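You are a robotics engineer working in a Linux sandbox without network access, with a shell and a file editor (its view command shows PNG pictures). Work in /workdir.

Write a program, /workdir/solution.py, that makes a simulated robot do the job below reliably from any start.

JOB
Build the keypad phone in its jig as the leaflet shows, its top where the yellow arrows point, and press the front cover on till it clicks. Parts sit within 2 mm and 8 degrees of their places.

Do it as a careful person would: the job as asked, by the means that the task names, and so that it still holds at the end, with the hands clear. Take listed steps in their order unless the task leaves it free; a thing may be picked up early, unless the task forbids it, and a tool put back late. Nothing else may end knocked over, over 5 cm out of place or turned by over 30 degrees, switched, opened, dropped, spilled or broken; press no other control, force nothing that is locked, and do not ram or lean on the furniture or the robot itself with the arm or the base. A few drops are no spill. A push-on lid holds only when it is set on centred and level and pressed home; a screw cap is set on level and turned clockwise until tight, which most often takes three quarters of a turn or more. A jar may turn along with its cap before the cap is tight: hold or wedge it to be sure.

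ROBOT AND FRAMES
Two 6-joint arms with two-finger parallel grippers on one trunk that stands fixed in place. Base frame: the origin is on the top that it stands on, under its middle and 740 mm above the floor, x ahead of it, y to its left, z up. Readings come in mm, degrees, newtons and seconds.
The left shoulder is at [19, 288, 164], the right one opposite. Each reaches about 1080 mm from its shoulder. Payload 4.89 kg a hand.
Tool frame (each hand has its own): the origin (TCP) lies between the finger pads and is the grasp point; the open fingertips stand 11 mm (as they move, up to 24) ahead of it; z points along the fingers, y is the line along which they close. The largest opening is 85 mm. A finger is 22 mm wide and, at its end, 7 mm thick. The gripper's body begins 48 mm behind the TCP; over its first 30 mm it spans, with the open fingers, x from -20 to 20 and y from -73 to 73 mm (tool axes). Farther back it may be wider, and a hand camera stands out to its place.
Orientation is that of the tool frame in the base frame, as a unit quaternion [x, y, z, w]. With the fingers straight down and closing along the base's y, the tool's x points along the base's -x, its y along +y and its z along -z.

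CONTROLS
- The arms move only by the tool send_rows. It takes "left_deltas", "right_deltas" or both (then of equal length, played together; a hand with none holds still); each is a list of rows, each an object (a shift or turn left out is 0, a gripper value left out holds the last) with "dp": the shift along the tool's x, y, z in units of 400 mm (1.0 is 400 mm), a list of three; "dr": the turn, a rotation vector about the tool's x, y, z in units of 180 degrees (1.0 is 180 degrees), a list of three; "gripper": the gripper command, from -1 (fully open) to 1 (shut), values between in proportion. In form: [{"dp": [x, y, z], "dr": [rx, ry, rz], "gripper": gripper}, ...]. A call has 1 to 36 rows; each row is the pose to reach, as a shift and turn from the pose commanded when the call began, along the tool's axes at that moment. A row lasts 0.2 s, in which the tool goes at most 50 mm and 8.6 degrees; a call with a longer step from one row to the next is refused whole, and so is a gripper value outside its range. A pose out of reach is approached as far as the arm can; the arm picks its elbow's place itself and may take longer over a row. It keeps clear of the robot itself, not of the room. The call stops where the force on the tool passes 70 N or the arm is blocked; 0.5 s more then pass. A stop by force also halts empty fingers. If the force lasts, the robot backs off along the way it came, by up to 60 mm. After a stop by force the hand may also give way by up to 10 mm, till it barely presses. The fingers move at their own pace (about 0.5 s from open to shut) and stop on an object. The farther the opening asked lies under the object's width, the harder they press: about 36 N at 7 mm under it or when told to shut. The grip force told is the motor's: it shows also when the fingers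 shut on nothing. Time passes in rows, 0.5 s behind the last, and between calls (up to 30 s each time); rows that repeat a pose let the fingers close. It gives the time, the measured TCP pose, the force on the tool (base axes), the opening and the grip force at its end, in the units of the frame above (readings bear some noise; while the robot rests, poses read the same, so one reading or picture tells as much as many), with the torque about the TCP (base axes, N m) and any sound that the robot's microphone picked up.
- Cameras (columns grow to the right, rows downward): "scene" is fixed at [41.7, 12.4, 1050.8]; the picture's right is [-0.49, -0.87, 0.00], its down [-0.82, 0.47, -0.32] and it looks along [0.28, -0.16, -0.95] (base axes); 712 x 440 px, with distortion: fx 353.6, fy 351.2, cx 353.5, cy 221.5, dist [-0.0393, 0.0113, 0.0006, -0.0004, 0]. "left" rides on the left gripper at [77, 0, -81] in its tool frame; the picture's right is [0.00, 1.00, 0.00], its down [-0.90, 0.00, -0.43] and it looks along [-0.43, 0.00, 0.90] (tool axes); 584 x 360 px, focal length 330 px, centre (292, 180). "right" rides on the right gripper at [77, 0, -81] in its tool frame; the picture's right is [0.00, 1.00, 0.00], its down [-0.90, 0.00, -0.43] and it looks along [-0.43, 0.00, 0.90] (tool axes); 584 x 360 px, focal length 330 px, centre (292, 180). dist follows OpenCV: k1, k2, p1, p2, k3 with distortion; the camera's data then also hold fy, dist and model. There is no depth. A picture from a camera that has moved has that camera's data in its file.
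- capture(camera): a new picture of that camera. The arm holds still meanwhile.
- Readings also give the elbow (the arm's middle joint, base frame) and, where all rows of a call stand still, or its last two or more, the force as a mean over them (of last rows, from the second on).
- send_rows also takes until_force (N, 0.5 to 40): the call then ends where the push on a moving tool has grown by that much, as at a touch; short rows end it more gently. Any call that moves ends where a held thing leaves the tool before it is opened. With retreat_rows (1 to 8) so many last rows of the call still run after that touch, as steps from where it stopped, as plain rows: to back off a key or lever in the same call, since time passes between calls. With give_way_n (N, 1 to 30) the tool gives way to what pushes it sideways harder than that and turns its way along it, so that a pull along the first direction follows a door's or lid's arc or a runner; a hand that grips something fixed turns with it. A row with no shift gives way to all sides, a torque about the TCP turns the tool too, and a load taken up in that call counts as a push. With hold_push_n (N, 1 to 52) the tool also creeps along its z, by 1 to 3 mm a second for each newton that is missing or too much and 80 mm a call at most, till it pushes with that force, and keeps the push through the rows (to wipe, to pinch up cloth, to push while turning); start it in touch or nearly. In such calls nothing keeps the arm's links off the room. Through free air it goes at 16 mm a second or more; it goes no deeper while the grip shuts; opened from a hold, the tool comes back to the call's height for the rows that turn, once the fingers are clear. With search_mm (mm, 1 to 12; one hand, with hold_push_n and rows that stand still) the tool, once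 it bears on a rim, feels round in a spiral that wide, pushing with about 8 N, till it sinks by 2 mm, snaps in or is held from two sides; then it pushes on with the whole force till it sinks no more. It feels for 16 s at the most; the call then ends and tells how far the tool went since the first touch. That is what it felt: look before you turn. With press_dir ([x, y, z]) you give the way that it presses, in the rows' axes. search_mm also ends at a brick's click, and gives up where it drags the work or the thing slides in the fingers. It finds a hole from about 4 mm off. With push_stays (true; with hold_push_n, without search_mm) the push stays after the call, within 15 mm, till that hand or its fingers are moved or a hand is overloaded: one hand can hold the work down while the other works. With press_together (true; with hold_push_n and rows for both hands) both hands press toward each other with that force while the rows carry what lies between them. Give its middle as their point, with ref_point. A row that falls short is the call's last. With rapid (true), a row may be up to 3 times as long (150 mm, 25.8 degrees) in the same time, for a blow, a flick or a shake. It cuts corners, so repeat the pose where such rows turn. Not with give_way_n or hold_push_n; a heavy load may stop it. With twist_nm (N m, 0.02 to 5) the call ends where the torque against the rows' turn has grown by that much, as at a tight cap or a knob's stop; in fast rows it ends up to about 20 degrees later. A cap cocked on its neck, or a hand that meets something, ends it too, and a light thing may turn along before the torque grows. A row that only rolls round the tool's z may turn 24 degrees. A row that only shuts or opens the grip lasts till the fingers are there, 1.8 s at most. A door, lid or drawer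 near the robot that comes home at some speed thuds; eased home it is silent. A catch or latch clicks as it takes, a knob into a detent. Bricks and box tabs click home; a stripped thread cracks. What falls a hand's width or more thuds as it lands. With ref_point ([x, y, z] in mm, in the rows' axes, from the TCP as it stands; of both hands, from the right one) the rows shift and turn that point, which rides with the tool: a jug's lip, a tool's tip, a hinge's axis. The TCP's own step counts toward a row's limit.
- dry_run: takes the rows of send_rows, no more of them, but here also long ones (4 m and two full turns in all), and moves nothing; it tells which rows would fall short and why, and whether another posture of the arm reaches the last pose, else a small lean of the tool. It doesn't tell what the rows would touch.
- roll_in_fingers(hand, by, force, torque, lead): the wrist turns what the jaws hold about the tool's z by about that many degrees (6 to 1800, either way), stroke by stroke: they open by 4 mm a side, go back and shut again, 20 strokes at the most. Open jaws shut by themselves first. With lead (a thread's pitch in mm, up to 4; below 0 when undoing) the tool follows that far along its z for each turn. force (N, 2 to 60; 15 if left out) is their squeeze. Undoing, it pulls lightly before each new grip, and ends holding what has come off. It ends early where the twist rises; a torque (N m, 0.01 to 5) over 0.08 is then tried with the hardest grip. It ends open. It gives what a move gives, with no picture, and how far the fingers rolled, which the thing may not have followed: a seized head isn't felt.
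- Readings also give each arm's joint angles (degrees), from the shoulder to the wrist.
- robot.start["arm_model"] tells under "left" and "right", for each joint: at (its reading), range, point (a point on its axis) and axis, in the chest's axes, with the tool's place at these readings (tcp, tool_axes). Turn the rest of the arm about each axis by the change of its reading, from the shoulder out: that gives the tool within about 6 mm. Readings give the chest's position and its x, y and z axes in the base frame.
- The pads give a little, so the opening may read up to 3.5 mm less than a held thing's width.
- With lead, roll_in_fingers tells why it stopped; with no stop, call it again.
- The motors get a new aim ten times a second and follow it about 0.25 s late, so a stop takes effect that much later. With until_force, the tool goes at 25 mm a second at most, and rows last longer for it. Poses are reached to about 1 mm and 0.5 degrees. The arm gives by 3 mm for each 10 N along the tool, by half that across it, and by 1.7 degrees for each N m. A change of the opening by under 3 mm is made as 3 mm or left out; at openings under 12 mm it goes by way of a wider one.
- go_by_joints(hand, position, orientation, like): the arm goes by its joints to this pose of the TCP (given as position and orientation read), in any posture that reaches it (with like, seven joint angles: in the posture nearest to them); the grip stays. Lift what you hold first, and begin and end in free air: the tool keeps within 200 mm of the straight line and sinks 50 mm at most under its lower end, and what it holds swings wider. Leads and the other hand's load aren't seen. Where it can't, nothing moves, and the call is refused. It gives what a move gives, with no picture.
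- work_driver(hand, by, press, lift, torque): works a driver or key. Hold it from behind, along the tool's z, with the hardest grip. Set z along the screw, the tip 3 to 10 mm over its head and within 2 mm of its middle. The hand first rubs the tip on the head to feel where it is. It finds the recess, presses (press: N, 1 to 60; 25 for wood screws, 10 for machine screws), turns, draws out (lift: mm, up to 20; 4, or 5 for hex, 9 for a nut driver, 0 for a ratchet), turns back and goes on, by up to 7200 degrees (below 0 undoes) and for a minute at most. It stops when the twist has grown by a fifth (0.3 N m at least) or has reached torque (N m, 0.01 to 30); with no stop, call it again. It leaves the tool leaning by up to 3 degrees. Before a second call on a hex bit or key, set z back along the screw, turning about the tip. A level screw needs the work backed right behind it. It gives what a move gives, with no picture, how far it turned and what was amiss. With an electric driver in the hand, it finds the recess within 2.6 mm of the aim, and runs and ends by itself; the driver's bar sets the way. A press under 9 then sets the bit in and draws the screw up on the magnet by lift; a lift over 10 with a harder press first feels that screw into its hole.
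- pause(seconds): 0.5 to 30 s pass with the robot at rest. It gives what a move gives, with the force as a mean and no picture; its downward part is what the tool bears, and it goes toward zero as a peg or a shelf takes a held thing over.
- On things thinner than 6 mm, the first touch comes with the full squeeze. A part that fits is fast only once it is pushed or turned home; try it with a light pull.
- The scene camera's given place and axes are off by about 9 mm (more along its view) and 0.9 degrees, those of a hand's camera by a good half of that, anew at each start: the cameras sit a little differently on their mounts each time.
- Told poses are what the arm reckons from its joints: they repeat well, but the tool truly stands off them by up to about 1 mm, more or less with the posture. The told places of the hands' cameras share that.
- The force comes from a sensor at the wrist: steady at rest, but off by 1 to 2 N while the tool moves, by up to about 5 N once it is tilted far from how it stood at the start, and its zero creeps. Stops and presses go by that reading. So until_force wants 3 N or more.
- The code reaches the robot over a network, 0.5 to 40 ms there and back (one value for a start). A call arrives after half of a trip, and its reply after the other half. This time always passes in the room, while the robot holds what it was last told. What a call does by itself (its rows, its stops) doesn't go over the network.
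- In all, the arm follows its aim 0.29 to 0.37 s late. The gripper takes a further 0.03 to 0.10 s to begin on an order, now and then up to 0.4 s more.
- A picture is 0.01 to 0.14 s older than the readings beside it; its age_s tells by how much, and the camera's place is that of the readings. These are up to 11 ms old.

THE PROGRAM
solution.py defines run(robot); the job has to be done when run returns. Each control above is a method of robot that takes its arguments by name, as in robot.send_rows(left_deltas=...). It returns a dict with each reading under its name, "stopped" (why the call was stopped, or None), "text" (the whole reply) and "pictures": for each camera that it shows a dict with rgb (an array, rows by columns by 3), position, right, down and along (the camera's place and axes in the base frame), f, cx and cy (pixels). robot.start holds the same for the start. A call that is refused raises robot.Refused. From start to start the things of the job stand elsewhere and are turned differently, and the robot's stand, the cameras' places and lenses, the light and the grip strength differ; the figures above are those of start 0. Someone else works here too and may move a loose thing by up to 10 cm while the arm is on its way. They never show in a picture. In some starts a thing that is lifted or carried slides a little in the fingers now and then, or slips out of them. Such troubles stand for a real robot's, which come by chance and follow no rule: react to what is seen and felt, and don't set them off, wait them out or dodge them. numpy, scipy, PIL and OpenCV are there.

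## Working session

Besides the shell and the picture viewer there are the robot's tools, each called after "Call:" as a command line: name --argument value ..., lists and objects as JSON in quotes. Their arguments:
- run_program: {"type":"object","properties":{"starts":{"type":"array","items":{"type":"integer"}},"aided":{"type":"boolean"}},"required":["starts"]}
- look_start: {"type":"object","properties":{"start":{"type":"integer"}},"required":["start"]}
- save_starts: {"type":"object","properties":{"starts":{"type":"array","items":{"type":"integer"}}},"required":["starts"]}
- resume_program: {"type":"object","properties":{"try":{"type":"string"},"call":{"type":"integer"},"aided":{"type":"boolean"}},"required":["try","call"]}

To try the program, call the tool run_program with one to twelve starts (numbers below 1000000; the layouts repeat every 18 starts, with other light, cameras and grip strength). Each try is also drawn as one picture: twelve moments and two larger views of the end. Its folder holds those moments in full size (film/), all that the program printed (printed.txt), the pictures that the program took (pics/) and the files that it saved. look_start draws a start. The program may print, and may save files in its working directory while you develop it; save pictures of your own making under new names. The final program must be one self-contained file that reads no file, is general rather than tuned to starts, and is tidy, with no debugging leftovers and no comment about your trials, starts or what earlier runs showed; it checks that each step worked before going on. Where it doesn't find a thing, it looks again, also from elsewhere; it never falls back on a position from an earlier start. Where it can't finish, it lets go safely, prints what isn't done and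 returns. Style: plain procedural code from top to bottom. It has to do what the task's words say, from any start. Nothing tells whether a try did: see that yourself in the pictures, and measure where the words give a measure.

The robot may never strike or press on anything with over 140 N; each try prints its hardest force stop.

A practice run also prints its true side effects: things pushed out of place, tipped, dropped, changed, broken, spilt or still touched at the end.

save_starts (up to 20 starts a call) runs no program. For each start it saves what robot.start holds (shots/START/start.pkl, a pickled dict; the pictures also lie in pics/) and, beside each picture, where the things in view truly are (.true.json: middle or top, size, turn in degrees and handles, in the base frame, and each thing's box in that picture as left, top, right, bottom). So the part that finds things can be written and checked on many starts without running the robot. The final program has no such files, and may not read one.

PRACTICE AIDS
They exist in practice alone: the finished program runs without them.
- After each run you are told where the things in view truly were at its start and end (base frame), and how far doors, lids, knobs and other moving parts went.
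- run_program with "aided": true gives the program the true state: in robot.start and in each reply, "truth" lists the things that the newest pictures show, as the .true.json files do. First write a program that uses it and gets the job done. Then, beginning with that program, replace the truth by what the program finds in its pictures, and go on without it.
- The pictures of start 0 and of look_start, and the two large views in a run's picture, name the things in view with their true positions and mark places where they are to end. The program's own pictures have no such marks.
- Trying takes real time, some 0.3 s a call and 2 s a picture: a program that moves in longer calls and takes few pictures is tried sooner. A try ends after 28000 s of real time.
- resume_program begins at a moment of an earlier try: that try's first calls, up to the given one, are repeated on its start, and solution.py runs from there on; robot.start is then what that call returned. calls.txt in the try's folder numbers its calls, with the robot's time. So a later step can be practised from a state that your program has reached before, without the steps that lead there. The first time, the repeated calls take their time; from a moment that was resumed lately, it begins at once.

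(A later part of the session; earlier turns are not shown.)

```bash
cd /workdir && for s in 35 37; do f=runs/034_start$s/log.txt; n=$(grep -n "DROPPED" $f | head -1 | cut -d: -f1); sed -n "$n,$((n+24))p" $f | cut -c1-215 | grep -v "best_fit"; echo; done; f=runs/034_start36/log.txt; n=$(grep -n "DROPPED" $f | sed -n 3p | cut -d: -f1); sed -n "$n,$((n+34))p" $f | cut -c1-215 | grep -v "best_fit"; tail -5 runs/034_start45/log.txt | cut -c1-200
```

```text
      DROPPED lean 11  TRUE [285.0, 55.0, 20.0] -8 t26 z[0.0, 41.0]
[141 v36] examine rear shell guess <293.24 51.35 13.00 | -8.4 t0.0> -> <285.41 52.55 14.98 | -6.1 t23.2>  TRUE [285.0, 55.0, 20.0] -8 t26 z[0.0, 41.0]
[143 v38] reach_for (0, 0) 
[148 v38] feel_top rear shell 0.46 F [-0.3, -0.2, 1.4] TRUE [285.0, 55.0, 20.0] -8 t25 z[1.0, 40.0] 
      refine: hand-frame shift [-0.43  0.02] yaw -0.2 q 0.77
[153 v39] lower err [0.11 0.92 2.1 ] yaw 0.24 F [-0.6, -0.6, 1.9] 
[159 v39] lower err [0.17 1.18 0.6 ] yaw 0.12 F [-0.3, 2.3, 5.9] 
[161 v38] pick <-7.47 0.00 -22.82 | 0.0 t0.3> opening 52.9 f 20.4  TRUE [285.0, 57.0, 20.0] -7 t25 z[0.0, 40.0]
      ! call 163 {'stopped': 'stopped in row 2 (right hand): the held thing left the tool; the commanded '} ([291.7  60.   53.8]) [[-0.6, 0.7, -0.5]]
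[169 v40] examine rear shell guess <284.58 51.75 13.00 | -6.0 t0.0> -> <284.23 54.64 14.84 | -6.8 t23.6>  TRUE [284.0, 57.0, 20.0] -8 t24 z[0.0, 40.0]
[171 v42] reach_for (0, 0) 
[176 v42] feel_top rear shell -0.04 F [-0.2, 0.1, 1.2] TRUE [284.0, 57.0, 20.0] -8 t24 z[0.0, 40.0] 
      refine: hand-frame shift [ 0.21 -0.15] yaw -0.1 q 0.82
[182 v43] lower err [-0.08  0.46  3.47] yaw -0.32 F [-0.8, -0.9, 1.3] 
[189 v43] lower err [0.09 0.8  2.81] yaw 0.05 F [-0.7, -1.3, 1.9] 
[198 v43] lower err [0.26 0.42 4.13] yaw -0.18 F [-0.5, -0.2, 0.7] 
[199 v42] pick None opening 59.6 f 0.1  TRUE [284.0, 57.0, 20.0] -9 t24 z[0.0, 40.0]
[205 v43] examine rear shell guess <284.23 54.64 14.84 | -6.8 t23.6> -> <284.29 54.78 14.65 | -7.3 t23.4>  TRUE [284.0, 57.0, 20.0] -9 t24 z[0.0, 40.0]
[207 v45] reach_for (0, 0) 
[212 v45] feel_top rear shell -0.17 F [-0.7, 0.8, 0.5] TRUE [284.0, 57.0, 20.0] -9 t24 z[0.0, 40.0] 
      refine: hand-frame shift [-0.13  0.07] yaw 0.0 q 0.81
[219 v46] lower err [0.16 0.91 3.49] yaw 0.21 F [-0.4, -0.9, 1.9] 

      DROPPED lean 6  TRUE [281.0, 26.0, 16.0] 22 t6 z[3.0, 29.0]
[147 v36] examine rear shell guess <281.27 26.70 13.00 | 19.8 t0.0> -> <280.19 25.77 10.34 | 22.6 t6.0>  TRUE [281.0, 26.0, 16.0] 22 t6 z[3.0, 29.0]
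[149 v38] reach_for (0, 0) 
[152 v38] feel_top rear shell -0.24 F [1.2, -0.4, 1.8] TRUE [281.0, 26.0, 16.0] 23 t6 z[3.0, 29.0] 
      refine: hand-frame shift [-0.1  -0.07] yaw 0.0 q 0.82
[159 v39] lower err [0.02 0.06 1.01] yaw 0.01 F [-0.5, -0.3, 1.5] 
      ! call 161 {'stopped': 'stopped in row 3 (right hand): the held thing left the tool; the commanded '} ([282.5  26.4  33.6]) [[0.3, 0.1, 1.2]]
[163 v38] pick None opening 51.9 f 0.1  TRUE [285.0, 20.0, 16.0] 17 t6 z[8.0, 24.0]
[169 v39] examine rear shell guess <280.19 25.77 10.34 | 22.6 t6.0> -> <284.96 20.03 10.49 | 16.9 t5.4>  TRUE [285.0, 20.0, 16.0] 17 t6 z[8.0, 24.0]
[171 v41] reach_for (0, 0) 
[174 v41] feel_top rear shell 0.18 F [0.0, -0.1, 1.4] TRUE [285.0, 20.0, 16.0] 17 t6 z[8.0, 24.0] 
      refine: hand-frame shift [ 0.62 -0.03] yaw -0.4 q 0.21
[178 v42] lower err [-1.87  1.02 12.63] yaw -0.88 F [1.0, 0.9, 1.9] 
[180 v42] lower err [-1.98  0.02  8.52] yaw -0.76 F [-0.2, -0.1, 2.1] 
[182 v42] lower err [-0.16  1.91  8.34] yaw -0.30 F [0.3, 1.1, 1.3] 
[183 v41] pick None opening 59.6 f 0.0  TRUE [285.0, 21.0, 16.0] 17 t5 z[5.0, 27.0]
[189 v42] examine rear shell guess <284.96 20.03 10.49 | 16.9 t5.4> -> <285.07 20.02 10.32 | 17.0 t5.0>  TRUE [285.0, 21.0, 16.0] 17 t5 z[5.0, 27.0]
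[191 v44] reach_for (0, 0) 
[194 v44] feel_top rear shell -0.17 F [0.5, -0.5, 1.6] TRUE [285.0, 21.0, 16.0] 17 t5 z[5.0, 27.0] 
      refine: hand-frame shift [0.03 0.16] yaw 0.0 q 0.83
[198 v45] lower err [-0.84 -0.02  7.94] yaw -0.65 F [0.2, -0.1, 1.2] 
[202 v45] lower err [0.49 0.84 2.6 ] yaw 0.28 F [0.0, 0.4, 1.4] 

      DROPPED lean 10  TRUE [305.0, -3.0, 3.0] 70 t180 z[0.0, 5.0]
[1010 v140] examine loudspeaker guess <338.96 -42.54 13.00 | 1.1 t0.0> -> None  TRUE [305.0, -3.0, 3.0] 70 t180 z[0.0, 5.0]
[1026 v145] examine loudspeaker on its back guess <305.04 -6.02 3.00 | 7.1 t0.0> -> <304.00 -3.57 -0.31 | 7.0 t0.0>  TRUE [305.0, -3.0, 3.0] 70 t180 z[0.0, 5.0]
[1026 v142] look_around (loudspeaker on its back, <304.00 -3.57 -0.31 | 7.0 t0.0>)  TRUE [305.0, -3.0, 3.0] 70 t180 z[0.0, 5.0]
[1028 v147] reach_for (0, 0) 
[1031 v147] feel_top loudspeaker on its back -0.13 F [0.7, 2.2, 0.2] TRUE [305.0, -3.0, 3.0] 70 t180 z[0.0, 5.0] 
      refine: hand-frame shift [0.41 0.37] yaw 2.4 q 0.90
[1038 v148] lower err [0.03 0.46 3.22] yaw -0.13 F [0.5, 0.7, -0.1] 
[1044 v148] lower err [ 0.29 -0.05  3.42] yaw -0.01 F [0.7, 0.9, 0.1] 
[1047 v148] lower err [0.07 0.17 3.32] yaw -0.01 F [0.2, 1.4, -0.4] 
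[1048 v147] pick None opening 24.0 f 0.1  TRUE [305.0, -3.0, 3.0] 70 t180 z[0.0, 5.0]
[1048 v147] turn_over (loudspeaker on its back, <304.00 -3.57 -0.31 | 7.0 t0.0>)  TRUE [305.0, -3.0, 3.0] 70 t180 z[0.0, 5.0]
[1054 v148] examine loudspeaker on its back guess <304.00 -3.57 -0.31 | 7.0 t0.0> -> <304.36 -3.45 -0.79 | 6.8 t0.0>  TRUE [305.0, -3.0, 3.0] 70 t180 z[0.0, 5.0]
[1056 v150] reach_for (0, 0) 
[1059 v150] feel_top loudspeaker on its back 0.55 F [-0.3, 1.1, 0.3] TRUE [305.0, -3.0, 3.0] 70 t180 z[0.0, 5.0] 
      refine: hand-frame shift [-0.19  0.06] yaw 2.4 q 0.87
[1065 v151] lower err [ 0.03 -0.3   3.12] yaw 0.24 F [0.1, 0.6, 1.0] 
[1069 v151] lower err [ 0.09 -0.08  3.42] yaw 0.01 F [0.0, 0.7, 0.5] 
[1072 v151] lower err [ 0.18 -0.02  3.32] yaw 0.01 F [0.2, 0.9, 0.1] 
[1073 v150] pick None opening 24.0 f 0.0  TRUE [305.0, -3.0, 3.0] 70 t180 z[0.0, 5.0]
[1073 v150] turn_over (loudspeaker on its back, <304.36 -3.45 -0.79 | 6.8 t0.0>)  TRUE [305.0, -3.0, 3.0] 70 t180 z[0.0, 5.0]
[1079 v151] examine loudspeaker on its back guess <304.36 -3.45 -0.79 | 6.8 t0.0> -> <304.08 -3.39 -0.47 | 6.6 t0.0>  TRUE [305.0, -3.0, 3.0] 70 t180 z[0.0, 5.0]
[1081 v153] reach_for (0, 0) 
[1084 v153] feel_top loudspeaker on its back 0.13 F [0.5, 1.1, -0.1] TRUE [305.0, -3.0, 3.0] 70 t180 z[0.0, 5.0] 
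      refine: hand-frame shift [-0.13 -0.01] yaw -3.1 q 0.89
[1093 v154] lower err [-0.05  0.22  3.22] yaw 0.11 F [-0.3, 1.0, 0.1] 
[1103 v154] lower err [0.3  0.12 3.32] yaw -0.47 F [-0.8, 0.7, 0.6] 
[1113 v154] lower err [0.41 0.21 3.52] yaw 0.34 F [-0.3, 0.9, 0.1] 
[1114 v153] pick None opening 24.0 f 0.1  TRUE [305.0, -3.0, 3.0] 70 t180 z[0.0, 5.0]
[1114 v153] turn_over (loudspeaker on its back, <304.08 -3.39 -0.47 | 6.6 t0.0>)  TRUE [305.0, -3.0, 3.0] 70 t180 z[0.0, 5.0]
[1120 v154] examine loudspeaker on its back guess <304.08 -3.39 -0.47 | 6.6 t0.0> -> <304.42 -3.36 -0.67 | 6.1 t0.0>  TRUE [305.0, -3.0, 3.0] 70 t180 z[0.0, 5.0]
[275] ----------- loudspeaker
[278 v54] look_at_support <0.43 0.30 22.00 | 0.1 t0.0> 
[303 v57] best_fit (0.95, <119.14 318.13 13.26 | 3.4 t0.0>) 
[303 v55] examine loudspeaker guess <119.43 318.70 13.00 | 3.3 t0.0> -> <119.14 318.13 13.26 | 3.4 t0.0>  TRUE [120.0, 318.0, 16.0] 3 t0 z[13.0, 18.0]
Not finished: the loudspeaker is out of reach. Still to be fitted: ['loudspeaker', 'camera', 'torch', 'headphone socket', 'charging socket', 'motor', 'main board', 'display', 'earpiece', 'call key str
```

```bash
cd /workdir; wc -l src/*.py; cat src/a_head.py src/d_move.py
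```

```text
   54 src/a_head.py
  170 src/b_models.py
  230 src/c_see.py
  104 src/d_move.py
  107 src/e_setup.py
  137 src/f_find.py
  242 src/g_handle.py
  146 src/h_job.py
 1190 total
"""Builds the keypad phone in its jig and presses the front cover on.

Lengths are in mm, angles in degrees, poses are 4 x 4 matrices. A part's own frame has
its origin in the middle of its foot, x toward the phone's top, y to the left and z up.
"""
from itertools import product

import cv2
import numpy as np
from scipy.optimize import least_squares
from scipy.spatial.transform import Rotation


# ---------------------------------------------------------------- poses

def frame(x=0.0, y=0.0, z=0.0, yaw=0.0):
    return nudge(np.eye(4), [x, y, z, 0, 0, yaw])


def nudge(pose, step):
    """The pose after a shift and a turn (rotation vector) along its own axes."""
    change = np.eye(4)
    change[:3, :3] = Rotation.from_rotvec(step[3:], degrees=True).as_matrix()
    change[:3, 3] = step[:3]
    return pose @ change


def step_between(a, b):
    """The step that nudges pose a into pose b."""
    change = np.linalg.inv(a) @ b
    return np.r_[change[:3, 3], Rotation.from_matrix(change[:3, :3]).as_rotvec(degrees=True)]


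def shifted(pose, x=0.0, y=0.0, z=0.0):
    """The pose moved along the base's axes."""
    return frame(x, y, z) @ pose


def transform(pose, points):
    return np.asarray(points, float) @ pose[:3, :3].T + pose[:3, 3]


def yaw_of(pose):
    return np.degrees(np.arctan2(pose[1, 0], pose[0, 0]))


def tilt_of(pose):
    return np.degrees(np.arccos(min(abs(pose[2, 2]), 1.0)))


def wrap(angle, period=360.0):
    return (angle + period / 2) % period - period / 2


# ---------------------------------------------------------------- moving

SIDE = {"left": 1, "right": -1}
readings, sounds = {}, []


class Trouble(Exception):
    """A step of the job could not be done."""


def hand_pose(hand):
    pose = frame(*readings[hand + "_position"])
    pose[:3, :3] = Rotation.from_quat(readings[hand + "_orientation"]).as_matrix()
    return pose @ UPRIGHT_TOOL


def holds(hand, width):
    return readings[hand + "_opening"] > width - 2.5 and readings[hand + "_grasp_force"] > 5


def arm_base(hand):
    return np.array(readings["arm_model"][hand]["point"][0][:2]) + np.array(readings["chest position"][:2])


def wrist_angle(hand, pose):
    """The arm's heading at this pose, and the hand's yaw measured from it."""
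    out = pose[:2, 3] - arm_base(hand)
    heading = np.degrees(np.arctan2(out[1], out[0]) + SIDE[hand] * np.arcsin(133 / max(np.linalg.norm(out), 150)))
    return heading, wrap(yaw_of(pose) - heading)


def line(hand, start, goal, pace=45.0):
    """Poses one row apart from start to goal, turning the way round that the wrist allows."""
    turn = sum(wrist_angle(hand, goal)) - sum(wrist_angle(hand, start))
    rest = step_between(frame(yaw=turn) @ start, goal) * [0, 0, 0, 1, 1, 1]
    shift = goal[:3, 3] - start[:3, 3]
    count = int(max(np.linalg.norm(shift) / pace, (abs(turn) + np.linalg.norm(rest)) / 8)) + 1
    poses = []
    for t in np.arange(1, count + 1) / count:
        poses.append(nudge(frame(yaw=turn * t) @ start, rest * t))
        poses[-1][:3, 3] = start[:3, 3] + shift * t
    return poses


def rows_for(hand, poses, opening=None):
    start = hand_pose(hand)
    steps = np.array([step_between(start, pose) for pose in poses]) * [-1, 1, -1, -1, 1, -1]
    for before, step in zip(steps, steps[1:]):
        if np.linalg.norm(step[3:] - before[3:]) > 180:
            step[3:] *= 1 - 360 / np.linalg.norm(step[3:])
    grip = {} if opening is None else {"gripper": float(np.clip(1 - opening / 42.5, -1, 1))}
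    return [{"dp": (step[:3] / 400).tolist(), "dr": (step[3:] / 180).tolist(), **grip} for step in steps]


def send(robot, hand, poses, opening, **options):
    reply = robot.send_rows(**{hand + "_deltas": rows_for(hand, poses, opening)}, **options)
    sounds.append(str(reply.get("heard")))
    readings.update(reply)


def move(robot, hand, *goals, pace=45.0, opening=None, hold=0, **options):
    """Moves through the goals in straight lines. Returns False if the move was stopped."""
    poses = [hand_pose(hand)]
    for goal in goals:
        poses += line(hand, poses[-1], goal, pace)
    poses, empty = poses[1:] + [poses[-1]] * hold, not holds(hand, 6)
    while poses:
        turns = np.cumsum(np.abs(wrap(np.diff([yaw_of(pose) for pose in [hand_pose(hand)] + poses]))))
        count = min(int((turns < 170).sum()), 36)
        send(robot, hand, poses[:count], opening, **options)
        # Empty fingers that draw away from what they have touched are stopped as if they had lost it.
        if empty and "left the tool" in str(readings["stopped"]):
            done = np.argmin([np.linalg.norm(step_between(hand_pose(hand), pose)) for pose in poses[:count]])
            poses = line(hand, hand_pose(hand), poses[done], pace) + poses[done + 1:]
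            empty = False
            continue
        poses = poses[count:]
        if readings["stopped"] or (poses and np.linalg.norm(poses[0][:3, 3] - hand_pose(hand)[:3, 3]) > 49):
            return False
    return True


def reachable(robot, hand, *goals):
    """Whether the arm can go through the goals without meeting its limits or the robot itself."""
    poses = [hand_pose(hand)]
    for goal in goals:
        poses += line(hand, poses[-1], goal)[::-6][::-1]
    return not any("short" in key for key in robot.dry_run(**{hand + "_deltas": rows_for(hand, poses[1:])}))


def raised(hand, swing=0.0):
    """The arm's pose high over its base, swung toward the other arm by so many degrees."""
    return frame(*arm_base(hand), 680, -SIDE[hand] * swing) @ frame(305, -SIDE[hand] * 133)


def at_height(pose, z):
    return shifted(pose, z=z - pose[2, 3])


def take_view(robot, hand):
    picture = robot.capture(camera=hand)["pictures"][hand]
    return make_view(hand, picture, readings[hand + "_position"], readings[hand + "_opening"])
```

```bash
cd /workdir; cat src/g_handle.py
```

```text
# ---------------------------------------------------------------- handling parts

STEEP = 65  # At this lean the gripper's body still clears the parts on their pedestals.


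def width_of(name, grip):
    return MODELS[name]["size"][0 if grip[0] % 180 else 1]


def is_direct(name, grip):
    """Whether the part can be seated with this grip."""
    return grip[1] == 0 and (grip[0] - PARTS[name]["grip_yaw"]) % 180 == 0


def fingers_at(place, grip, opening):
    """The hand's pose with its fingertips at this place; of a leaning hand, the pads' lower corners."""
    yaw, lean = grip
    return nudge(frame(*place, yaw), [0, 0, 0, 0, lean, 0]) @ frame(-11 * np.sign(lean), 0, tip_length(opening))


def gripping(name, grip):
    """The hand's pose in the part's frame for a grip, which is a yaw and a lean."""
    part = PARTS[name]
    at, depth = part["grip_at"], part["depth"]
    if not is_direct(name, grip):
        at, depth = (0, 0), max(min(part["height"] - 0.5, 4.5), depth)
    return fingers_at((*at, part["height"] - depth), grip, width_of(name, grip) - 1)


def reach_for(robot, hand, name, pose, crosswise):
    """Brings the hand over the part for the most upright grip that the arm can reach, and returns that grip."""
    turns = (90, 270, 0, 180) if crosswise else (0, 180, 90, 270)
    grips = [(PARTS[name]["grip_yaw"] + turn, lean) for lean in (0, 15, -15, 30, 45, -30) for turn in turns]
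    grips = [grip for grip in grips if width_of(name, grip) < 70]
    for grip in sorted(grips, key=lambda grip: near_leaflet(pose @ gripping(name, grip), width_of(name, grip) + 9)):
        if go_over(robot, hand, pose @ gripping(name, grip), feeling(name, grip)[1]):
            return grip
    raise Trouble(f"the {name} is out of reach")


def untilted(hand, goal):
    """The goal, but with the slight tilt that the hand has now: correcting that would shift the fingers."""
    pose = frame(yaw=wrap(yaw_of(goal) - yaw_of(hand_pose(hand)))) @ hand_pose(hand)
    pose[:3, 3] = goal[:3, 3]
    return pose


def off_side(hand, goal, amount, height):
    """A pose over the goal and a little to one side, round the arm's base."""
    out = goal[:2, 3] - arm_base(hand)
    aside = np.array([-out[1], out[0]]) / np.linalg.norm(out) * amount
    return shifted(goal, *aside, height) @ frame(yaw=-0.5 * amount)


def over(hand, goal):
    return hand_pose(hand)[2, 3] - goal[2, 3]


def lower(robot, hand, goal, clear):
    """Lines the hand up at the height clear over the goal, always from off_side so that the joints' play
    stays taken up, then comes straight down till it is there or touches something."""
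    miss = np.zeros(2)
    for allowed in np.arange(0.28, 0.5, 0.02):
        aim = shifted(goal, *0.5 * miss)  # Each miss is partly chance, so only half of it is made up for.
        way = off_side(hand, aim, 1.5, clear + 4), shifted(aim, z=clear)
        if not move(robot, hand, *[untilted(hand, pose) for pose in way], hold=2, until_force=5):
            return
        miss = (hand_pose(hand) - goal)[:2, 3]
        if np.linalg.norm(miss) < allowed:
            break
    for _ in range(3):
        down = shifted(hand_pose(hand), z=-max(over(hand, goal), 0.6))
        if not move(robot, hand, down, pace=3, hold=2, until_force=5) or over(hand, goal) < 0.35:
            return


def set_jaws(robot, hand, opening):
    send(robot, hand, [hand_pose(hand)] * 3, opening)
    return readings[hand + "_opening"]


def rise(robot, hand, z, **options):
    return move(robot, hand, at_height(hand_pose(hand), max(z, hand_pose(hand)[2, 3])), **options)


def let_go(robot, hand):
    """Opens the jaws just enough, so as to touch nothing beside the part, and lifts the hand."""
    set_jaws(robot, hand, readings[hand + "_opening"] + 3.3)
    rise(robot, hand, hand_pose(hand)[2, 3] + 12, pace=5)


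def grasp(robot, hand, width):
    """Shuts the jaws in two steps, so as not to kick a light part away. Lets go unless they meet this width."""
    set_jaws(robot, hand, width + 1.5)
    caught = abs(set_jaws(robot, hand, width - 5) - width) < 2 and not readings["stopped"]
    if not caught:
        let_go(robot, hand)
    return caught


def feeling(name, grip):
    """The hand's pose in the part's frame, and its opening, with both fingertips on the part's top."""
    opening = width_of(name, grip) - 12 if width_of(name, grip) > 20 else 0
    at = PARTS[name]["feel_at"] if is_direct(name, grip) else (0, 0)
    return fingers_at((*at, PARTS[name]["height"]), grip, opening), opening


def feel_top(robot, hand, name, pose, grip):
    """Sets the fingertips on the part. Returns how much higher it lies than the pose says, or None if none is met."""
    tips, opening = feeling(name, grip)
    goal = pose @ tips
    if np.abs(step_between(hand_pose(hand), goal) * [1, 1, 0, 1, 1, 1]).max() > 12:
        go_over(robot, hand, shifted(goal, z=12), opening)
    if (move(robot, hand, shifted(goal, z=10), opening=opening, hold=3, until_force=8)
            and move(robot, hand, untilted(hand, shifted(goal, z=4)), pace=3, hold=1, until_force=5)):
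        if move(robot, hand, at_height(hand_pose(hand), goal[2, 3] - 4.5), pace=0.8, until_force=4):
            return None
    return over(hand, goal)


def pick(robot, hand, name, pose, grip):
    """Takes hold of the part. Returns its pose in the hand's frame, or None if it wasn't caught."""
    model, width = MODELS[name], width_of(name, grip)
    higher = feel_top(robot, hand, name, pose, grip)
    if higher is None:
        return None
    pose = shifted(pose, z=higher if higher < 2.5 else 0)
    rise(robot, hand, hand_pose(hand)[2, 3] + 6)
    move(robot, hand, off_side(hand, pose @ gripping(name, grip), 2.4, 14), opening=width + 9, hold=3)
    view = take_view(robot, hand)
    seen = refine([view], model, pose, FLAT, (6, 4, 2.5, 1.5))
    pose = turned_like(name, seen, yaw_of(pose))
    if quality(view, model, seen) < 0.15:
        return None
    # Where the fingers land on a neighbour, they try again nearer together and farther along the part.
    for along in (0, 7, -7):
        goal = pose @ gripping(name, grip) @ frame(along)
        lower(robot, hand, goal, 5)
        if over(hand, goal) < 1.7:
            break
        move(robot, hand, shifted(hand_pose(hand), z=7), opening=width + 5, hold=3)
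    if over(hand, goal) > 1.7 or not grasp(robot, hand, width):
        return None
    # The pads square and centre the part; only its place along them is as it was seen.
    slip = step_between(goal, hand_pose(hand)) * [1, 0, 1, 0, 1, 0]
    return np.linalg.inv(nudge(gripping(name, grip) @ frame(along), slip))


def has_slid(name, held, before, after):
    """Whether the held part has moved so far in the fingers, between two views, that it would miss its seat."""
    model = MODELS[name]
    face = model["face"][in_sight(before, model, before["pose"] @ held, model["face"])]
    shading, looks = np.c_[face[:, :2], np.ones(len(face))], []
    for view, slides in ((before, np.zeros(1)), (after, np.arange(-5, 5.1, 0.25))):
        places = transform(view["pose"], transform(held, face) + np.outer(slides, [1, 0, 0])[:, None])
        look = log_colour(sample(cv2.GaussianBlur(view["rgb"], (0, 0), 0.6), project(view, places)))
        look -= 0.6 * look.mean(2, keepdims=True)
        look = (look - shading @ (np.linalg.pinv(shading) @ look)).reshape(len(slides), -1)
        looks.append(look / np.linalg.norm(look, axis=1, keepdims=True))
    match = looks[1] @ looks[0][0]
    working["slide"] = slides[match.argmax()], match.max()
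    return abs(slides[match.argmax()]) > 2.5 or match.max() < 0.5


def carry(robot, hand, name, held, target):
    """Brings the held part over the target, high enough to clear the phone. Returns False if it was lost."""
    above = off_side(hand, at_height(target, seat_of(hand, name)[2, 3] + 14) @ np.linalg.inv(held), 2.4, 0)
    return rise(robot, hand, above[2, 3], pace=12) and move(robot, hand, above, pace=25, hold=2)


def set_down(robot, hand):
    """Lowers what the hand holds till it rests on something, and lets go."""
    move(robot, hand, at_height(hand_pose(hand), 15), pace=2, until_force=5)
    let_go(robot, hand)


def put_aside(robot, hand, name, held, place):
    """Sets the part down at a free place, if the hand still has it. Returns where it should lie now."""
    if holds(hand, 6):
        carry(robot, hand, name, held, frame(*place[:3, 3], yaw_of(hand_pose(hand) @ held)))
    if holds(hand, 6):
        set_down(robot, hand)
    below = hand_pose(hand) @ held
    over_jig = (np.abs(transform(np.linalg.inv(jig_poses[hand]), below[:3, 3])[:2]) < (68, 31)).all()
    return frame(*below[:2, 3], seat_of(hand, name)[2, 3] if over_jig else PEDESTAL, yaw_of(below))


def corner_grip(length, width, height):
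    """The hand's pose in a box's frame to hold it near the pads' front corner, leaning back by so much
    that the box is past its balance once the hand leans forward steeply."""
    lean = max(1, np.degrees(np.arctan2(length, height)) + 12 - STEEP)
    behind = min((0.6 * height - 0.4) / np.tan(np.radians(lean)), 21 - length / 2)
    return fingers_at((-behind, 0, 0.5), (0, -lean), width - 1)


def tip_over(robot, hand, pose, size, place, quarters):
    """Turns a box by quarter turns: each time the hand lifts it, leans over and lets it drop onto its front
    face, at the place. Between the turns the open fingers stay round it, so that it can't roll away."""
    length, width, height = size
    for yaw in (70, 80, 60, 90, 50, 100, 40, 110):
        target = frame(*place, -SIDE[hand] * yaw)
        steep = target @ fingers_at((-2, 0, 1), (0, STEEP), width - 1)
        if not near_leaflet(steep, width) and reachable(robot, hand, shifted(steep, z=15), steep):
            break
    else:
        raise Trouble("there is no room to turn a part over")
    if not go_over(robot, hand, pose @ corner_grip(*size), width + 9):
        return
    lower(robot, hand, pose @ corner_grip(*size), height + 3)
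    for quarter in range(quarters):
        if quarter:
            way = [target @ fingers_at((0, 0, 2), (0, lean), width - 1) for lean in (50, 35, 20)]
            move(robot, hand, *way, target @ corner_grip(height, width, length), hold=2)
        if not (grasp(robot, hand, width) and rise(robot, hand, hand_pose(hand)[2, 3] + 18, pace=6)
                and move(robot, hand, shifted(steep, z=12), hold=2)):
            break
        move(robot, hand, steep, pace=2, hold=2, until_force=5)
        set_jaws(robot, hand, width + 3)
        set_jaws(robot, hand, width + 9)
    if holds(hand, 6):
        set_down(robot, hand)
    rise(robot, hand, 68, pace=12)


def press_home(robot, hand, name, pose, allowed):
    """Presses lightly on the part and, if it lies high beside its seat, strokes it there. Returns whether it has sunk in."""
    seat, grip, proud = seat_of(hand, name), (PARTS[name]["grip_yaw"], 0), PARTS[name]["proud"]
    if abs(wrap(yaw_of(hand_pose(hand)) - yaw_of(seat) - grip[0])) > 135:
        grip = grip[0] + 180, 0
    pose = frame(*pose[:2, 3], seat[2, 3], yaw_of(pose))
    higher = feel_top(robot, hand, name, pose, grip)
    way = (seat - pose)[:2, 3]
    if higher is not None and allowed < higher - proud < 6 and way.any():
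        beyond = shifted(seat @ feeling(name, grip)[0], *1.5 * way / np.linalg.norm(way))
        move(robot, hand, hand_pose(hand), hold=3, hold_push_n=3)
        move(robot, hand, untilted(hand, at_height(beyond, hand_pose(hand)[2, 3])), pace=0.5, hold=3, hold_push_n=3)
        rise(robot, hand, hand_pose(hand)[2, 3] + 6)
        higher = feel_top(robot, hand, name, seat, grip)
    rise(robot, hand, hand_pose(hand)[2, 3] + 6)
    return higher is not None and -1.3 < higher < proud + allowed
```

```bash
cd /workdir; cat src/h_job.py src/f_find.py
```

```text
# ---------------------------------------------------------------- the job

spares = {}


def look_at_support(robot, hand, name):
    """Measures anew where the part lies that this one goes onto; it has some play in its own seat."""
    support = PARTS[name]["rests_on"]
    if support == "jig" or name == "front cover":
        return
    seat = seat_of(hand, name)
    view = look_from(robot, hand, at_height(seat, 80) @ frame(yaw=PARTS[name]["grip_yaw"]))
    if view:
        pose = refine([view], MODELS[support], jig_poses[hand] @ placed[support], [1, 1, 0, 0, 0, 1], (3, 2, 1.5))
        placed[support] = np.linalg.inv(jig_poses[hand]) @ pose


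def note_placed(hand, name, pose):
    part, size = PARTS[name], MODELS[name]["size"]
    pose = frame(*pose[:2, 3], seat_of(hand, name)[2, 3], yaw_of(pose))
    placed[name] = np.linalg.inv(jig_poses[hand]) @ pose
    if part["rests_on"] in MODELS:
        MODELS[part["rests_on"]]["solids"].append(transform(part["seat"], [[*-size / 2 - 1, -1], [*size / 2 + 1, part["height"]]]))


def lies_near(hand, name, pose, distance, angle):
    error = step_between(seat_of(hand, name), turned_like(name, pose, yaw_of(seat_of(hand, name))))
    return np.linalg.norm(error[:2]) < distance and abs(error[5]) < angle


def put_in_seat(robot, hand, name, pose, crosswise):
    """Picks the part up and brings it to its seat. If the grip doesn't suit the seat or the part slides, it goes
    to a free place instead. Returns where it should be now, and whether that is its seat."""
    spare = spares.setdefault(name if is_large(name) else hand, pose)
    spares.setdefault(hand, spare)
    grip = reach_for(robot, hand, name, pose, crosswise)
    held = pick(robot, hand, name, pose, grip)
    if held is None:
        return pose, False
    first_view, seat = take_view(robot, hand), seat_of(hand, name)
    upright = is_large(name) or tilt_of(pose) < 6
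    centred = np.linalg.norm((held @ gripping(name, grip))[:2, 3]) < 3
    if is_direct(name, grip) and upright and centred:
        if carry(robot, hand, name, held, seat) and not has_slid(name, held, first_view, take_view(robot, hand)):
            lower(robot, hand, shifted(seat @ np.linalg.inv(held), z=-0.2), 5)
            if holds(hand, width_of(name, grip)):
                let_go(robot, hand)
                return seat, True
    return put_aside(robot, hand, name, held, spare), False


def turn_over(robot, name, posture, pose):
    """Takes one step toward setting a toppled part upright: to the shell's free pedestal, or there by quarter
    turns. Returns the shape and pose that it should have now."""
    hand, bench = working["hand"], spares["rear shell"]
    bench_hand = "right" if bench[1, 3] > jig_poses[hand][1, 3] else "left"
    if np.linalg.norm((pose - bench)[:2, 3]) > 12:
        held = pick(robot, hand, posture, pose, reach_for(robot, hand, posture, pose, False))
        if held is not None:
            pose = put_aside(robot, hand, posture, held, bench)
            use_hand(robot, bench_hand)
        return posture, pose
    if hand != bench_hand:
        use_hand(robot, bench_hand)
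        return posture, pose
    pose = turned_like(posture, pose, -SIDE[hand] * 70)
    higher = feel_top(robot, hand, posture, pose, (0, 0))
    if higher is None:
        return posture, pose
    pose, size = shifted(pose, z=higher), (*MODELS[posture]["size"], PARTS[posture]["height"])
    tip_over(robot, hand, pose, size, (*bench[:2, 3], pose[2, 3]), 2 if posture.endswith("back") else 1)
    return name, at_height(bench, pose[2, 3])


def fit_part(robot, name):
    """Finds the part and sets it into its seat; whatever goes wrong on the way, it goes on from a new look."""
    look_at_support(robot, working["hand"], name)
    hand = working["hand"]
    shape, pose = find(robot, name)
    if PARTS[shape]["alike"] == 360:
        working["kit_yaw"] = yaw_of(pose)
    strokes = misses = 0
    allowed = 0.5  # How much higher than reckoned it may feel; this grows as trying again changes nothing.
    for _ in range(24):
        if hand != working["hand"] or strokes:
            hand = working["hand"]
            look_at_support(robot, hand, name)
        if shape != name:
            sunk, (shape, guess) = False, turn_over(robot, name, shape, pose)
        elif lies_near(hand, name, pose, 5, 20) and strokes < 2:
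            guess, sunk = seat_of(hand, name), press_home(robot, hand, name, pose, allowed)
            strokes, allowed = strokes + 1, allowed + 0.05
        else:
            guess, in_seat = put_in_seat(robot, hand, name, pose, misses % 2)
            sunk = in_seat and press_home(robot, hand, name, guess, allowed)
            strokes, misses = 0, misses + 1 if guess is pose else 0
        pose = examine(robot, working["hand"], shape, guess)
        if pose is None:
            shape, pose = find(robot, name, guess)
        elif sunk and lies_near(hand, name, pose, 1.9, 9):
            note_placed(hand, name, pose)
            return
    raise Trouble(f"the {name} could not be seated")


def has_clicked():
    heard = " ".join(sounds)
    return max(heard.rfind("snap"), heard.rfind("click")) > heard.rfind("pop")


def press_cover(robot):
    """Presses on the cover's two long sides, beside the keys, ever harder till it clicks and stays down."""
    hand, name = working["hand"], "front cover"
    sounds.clear()
    for force in (14, 20, 27, 35, 45, None):
        higher = feel_top(robot, hand, name, seat_of(hand, name), (0, 0))
        home = has_clicked() and higher is not None and higher < 0.8
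        if force and higher is not None and not home:
            move(robot, hand, hand_pose(hand), hold=12, hold_push_n=force)
        rise(robot, hand, hand_pose(hand)[2, 3] + 8, pace=1)
        if home and has_clicked():
            return
    raise Trouble("the front cover did not click home")


def run(robot):
    readings.update(robot.start)
    working.update(hand=None, kit_yaw=0.0)
    try:
        jig = None
        for hand in SIDE:
            use_hand(robot, hand)
            calibrate(robot, hand, find_jig(robot, hand) if jig is None else jig)
            jig = jig_poses[hand]
            surveys[hand] = survey(robot, hand, -SIDE[hand])
        for name in ORDER:
            fit_part(robot, name)
        press_cover(robot)
        print("The phone is built and its cover has clicked home.")
    except (Trouble, robot.Refused) as trouble:
        print(f"Not finished: {trouble}. Still to be fitted: {[name for name in ORDER if name not in placed]}")
    hand = working["hand"]
    if hand:
        if holds(hand, 6):
            set_down(robot, hand)
        rise(robot, hand, 150)
# ---------------------------------------------------------------- finding parts

surveys = {"left": [], "right": []}
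placed = {"jig": np.eye(4)}
PEDESTAL = 13.0


def seat_of(hand, name):
    return jig_poses[hand] @ placed[PARTS[name]["rests_on"]] @ PARTS[name]["seat"]


def turned_like(name, pose, yaw):
    """Of the poses that look the same as this one, the one nearest to the yaw."""
    return pose @ frame(yaw=yaw + wrap(yaw_of(pose) - yaw, PARTS[name]["alike"]) - yaw_of(pose))


def is_large(name):
    return MODELS[name]["size"].max() > 100


def is_taken(hand, name, pose):
    """Whether a part can't lie at this pose: on the leaflet, under the table, in the jig's block or in a fitted part."""
    x, y, z = transform(np.linalg.inv(jig_poses[hand]), pose[:3, 3])
    in_block = abs(x) < 69 and abs(y) < 32 and z < BLOCK_TOP - 1.5
    fitted = [other for other in placed if other in PARTS and other != name and not is_large(other)]
    return x > 150 or not -3 < z < 45 or in_block or any(np.linalg.norm(placed[other][:3, 3] - (x, y, z)) < 4 for other in fitted)


def best_fit(views, name, starts):
    """The pose that suits the views best, as (quality, pose). It is level unless a tilted one is clearly better."""
    model, tilt = MODELS[name], 4 if is_large(name) else 12

    def fit(start, freedom, handicap):
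        pose = refine(views, model, start, freedom, (6, 4, 2.5, 1.5))
        return np.mean([quality(view, model, pose) for view in views]) - handicap, pose

    fits = [fit(start, LEVEL, 0) for start in starts]
    if is_large(name) or max(score for score, _ in fits) < 0.6:
        leans = (0, 0), (tilt, 0), (-tilt, 0), (0, tilt), (0, -tilt)
        fits += [fit(nudge(start, [0, 0, 0, *lean, 0]), FREE, 0.06) for start in starts for lean in leans]
    return max(fits, key=lambda hit: hit[0])


def examine(robot, hand, name, guess):
    """The part's pose from two close views around the guess, or None if it isn't there."""
    model, part = MODELS[name], PARTS[name]
    views, poses, misses = [], [], 0
    stands = [(turn, back, aside) for turn in (0, 180, 90, 270) for back in (0, 50) for aside in (35, -35)]
    while stands and len(views) < 2 and misses < 2:
        turn, back, aside = stands.pop(0)
        middle = frame(*guess[:2, 3], max(guess[2, 3] + part["height"] + 45, 68), yaw_of(guess) + part["grip_yaw"] + turn)
        stand = middle @ frame(-back, aside)
        if views and np.linalg.norm((stand @ mounts[hand] - camera_of(views[0]))[:2, 3]) < 45:
            continue
        view = look_from(robot, hand, stand)
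        if view is None:
            continue
        hits = sightings(view, model, guess[2, 3], guess[:3, 3], 25)
        if hits and hits[0][0] > 0.25:
            views.append(view)
            poses.append(hits[0][1])
        else:
            misses += 1
            stands.sort(key=lambda other: other[0] == turn)
    if len(views) < 2:
        return None

    # The two sight lines to the part meet at its true height.
    centre = np.average(model["points"], axis=0, weights=model["weights"])
    eyes = [camera_of(view)[:3, 3] for view in views]
    rays = [transform(pose, centre) - eye for pose, eye in zip(poses, eyes)]
    depths = np.linalg.lstsq(np.c_[rays[0], -rays[1]], eyes[1] - eyes[0], rcond=None)[0]
    yaws = [yaw_of(turned_like(name, pose, yaw_of(guess))) for pose in poses]
    yaws = yaws[:1] if abs(wrap(yaws[1] - yaws[0])) < 5 else yaws
    score, pose = best_fit(views, name, [frame(*eyes[0] + depths[0] * rays[0], yaw) @ frame(*-centre) for yaw in yaws])
    if score < (0.7 if model["plain"] else 0.45) or is_taken(hand, name, pose):
        return None
    return turned_like(name, pose, yaw_of(guess))


def guesses(shapes, views, feet):
    """Places in the views that may be one of the shapes at one of these heights, as (shape, hand, pose), the best first."""
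    hits = []
    for view, shape, foot in product(views, shapes, feet):
        for score, pose in sightings(view, MODELS[shape], foot, count=4 if MODELS[shape]["plain"] else 2):
            if pose[0, 3] < jig_poses[view["hand"]][0, 3] + 150 and score > 0.3:
                hits.append((score, shape, view["hand"], frame(*pose[:3, 3], yaw_of(pose))))
                if score > 0.8 and not MODELS[shape]["plain"]:
                    yield hits[-1][1:]
    for hit in sorted(hits, key=lambda hit: -hit[0]):
        yield hit[1:]


def follow_up(robot, shapes, views, feet):
    """Examines the likeliest places in the views. Returns a shape and its pose as the working hand sees it, or None."""
    tried = []
    for shape, hand, guess in guesses(shapes, views, feet):
        if len(tried) < 3 and all(other != shape or np.linalg.norm(guess[:2, 3] - place) > 15 for other, place in tried):
            tried.append((shape, guess[:2, 3]))
            use_hand(robot, hand)
            pose = examine(robot, hand, shape, turned_like(shape, guess, working["kit_yaw"]))
            if pose is not None:
                return shape, pose
    return None


def identify(robot, name, views, feet):
    """Looks for the part in the views, upright or else in another posture."""
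    return follow_up(robot, [name], views, feet) or follow_up(robot, POSTURES.get(name, []), views, feet)


def look_around(robot, name, place):
    """Searches near a place, at any height."""
    hand = working["hand"]
    stands = [frame(*place[:2], 95, yaw) @ frame(0, aside) for yaw, aside in ((0, 30), (0, -30), (-SIDE[hand] * 90, 0))]
    views = [look_from(robot, hand, stand) for stand in stands]
    return identify(robot, name, [view for view in views if view], (3, PEDESTAL, 25))


def find(robot, name, last_pose=None):
    """The part's shape and pose as the working hand sees it. It is sought near its last pose, in the old
    surveys, in new ones and at last around the jig."""
    hands = sorted(SIDE, key=lambda hand: hand != working["hand"])
    found = last_pose is not None and look_around(robot, name, last_pose[:3, 3])
    found = found or follow_up(robot, [name], surveys[hands[0]] + surveys[hands[1]], [5 if name == "front cover" else PEDESTAL])
    for hand in hands:
        if not found:
            use_hand(robot, hand)
            surveys[hand] = survey(robot, hand, -SIDE[hand])
            found = identify(robot, name, surveys[hand], (3, PEDESTAL))
    for ahead in (0, -110, 70):
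        found = found or look_around(robot, name, jig_poses[working["hand"]][:3, 3] + (ahead, 0, 0))
    if not found:
        raise Trouble(f"the {name} was not found")
    return found
```

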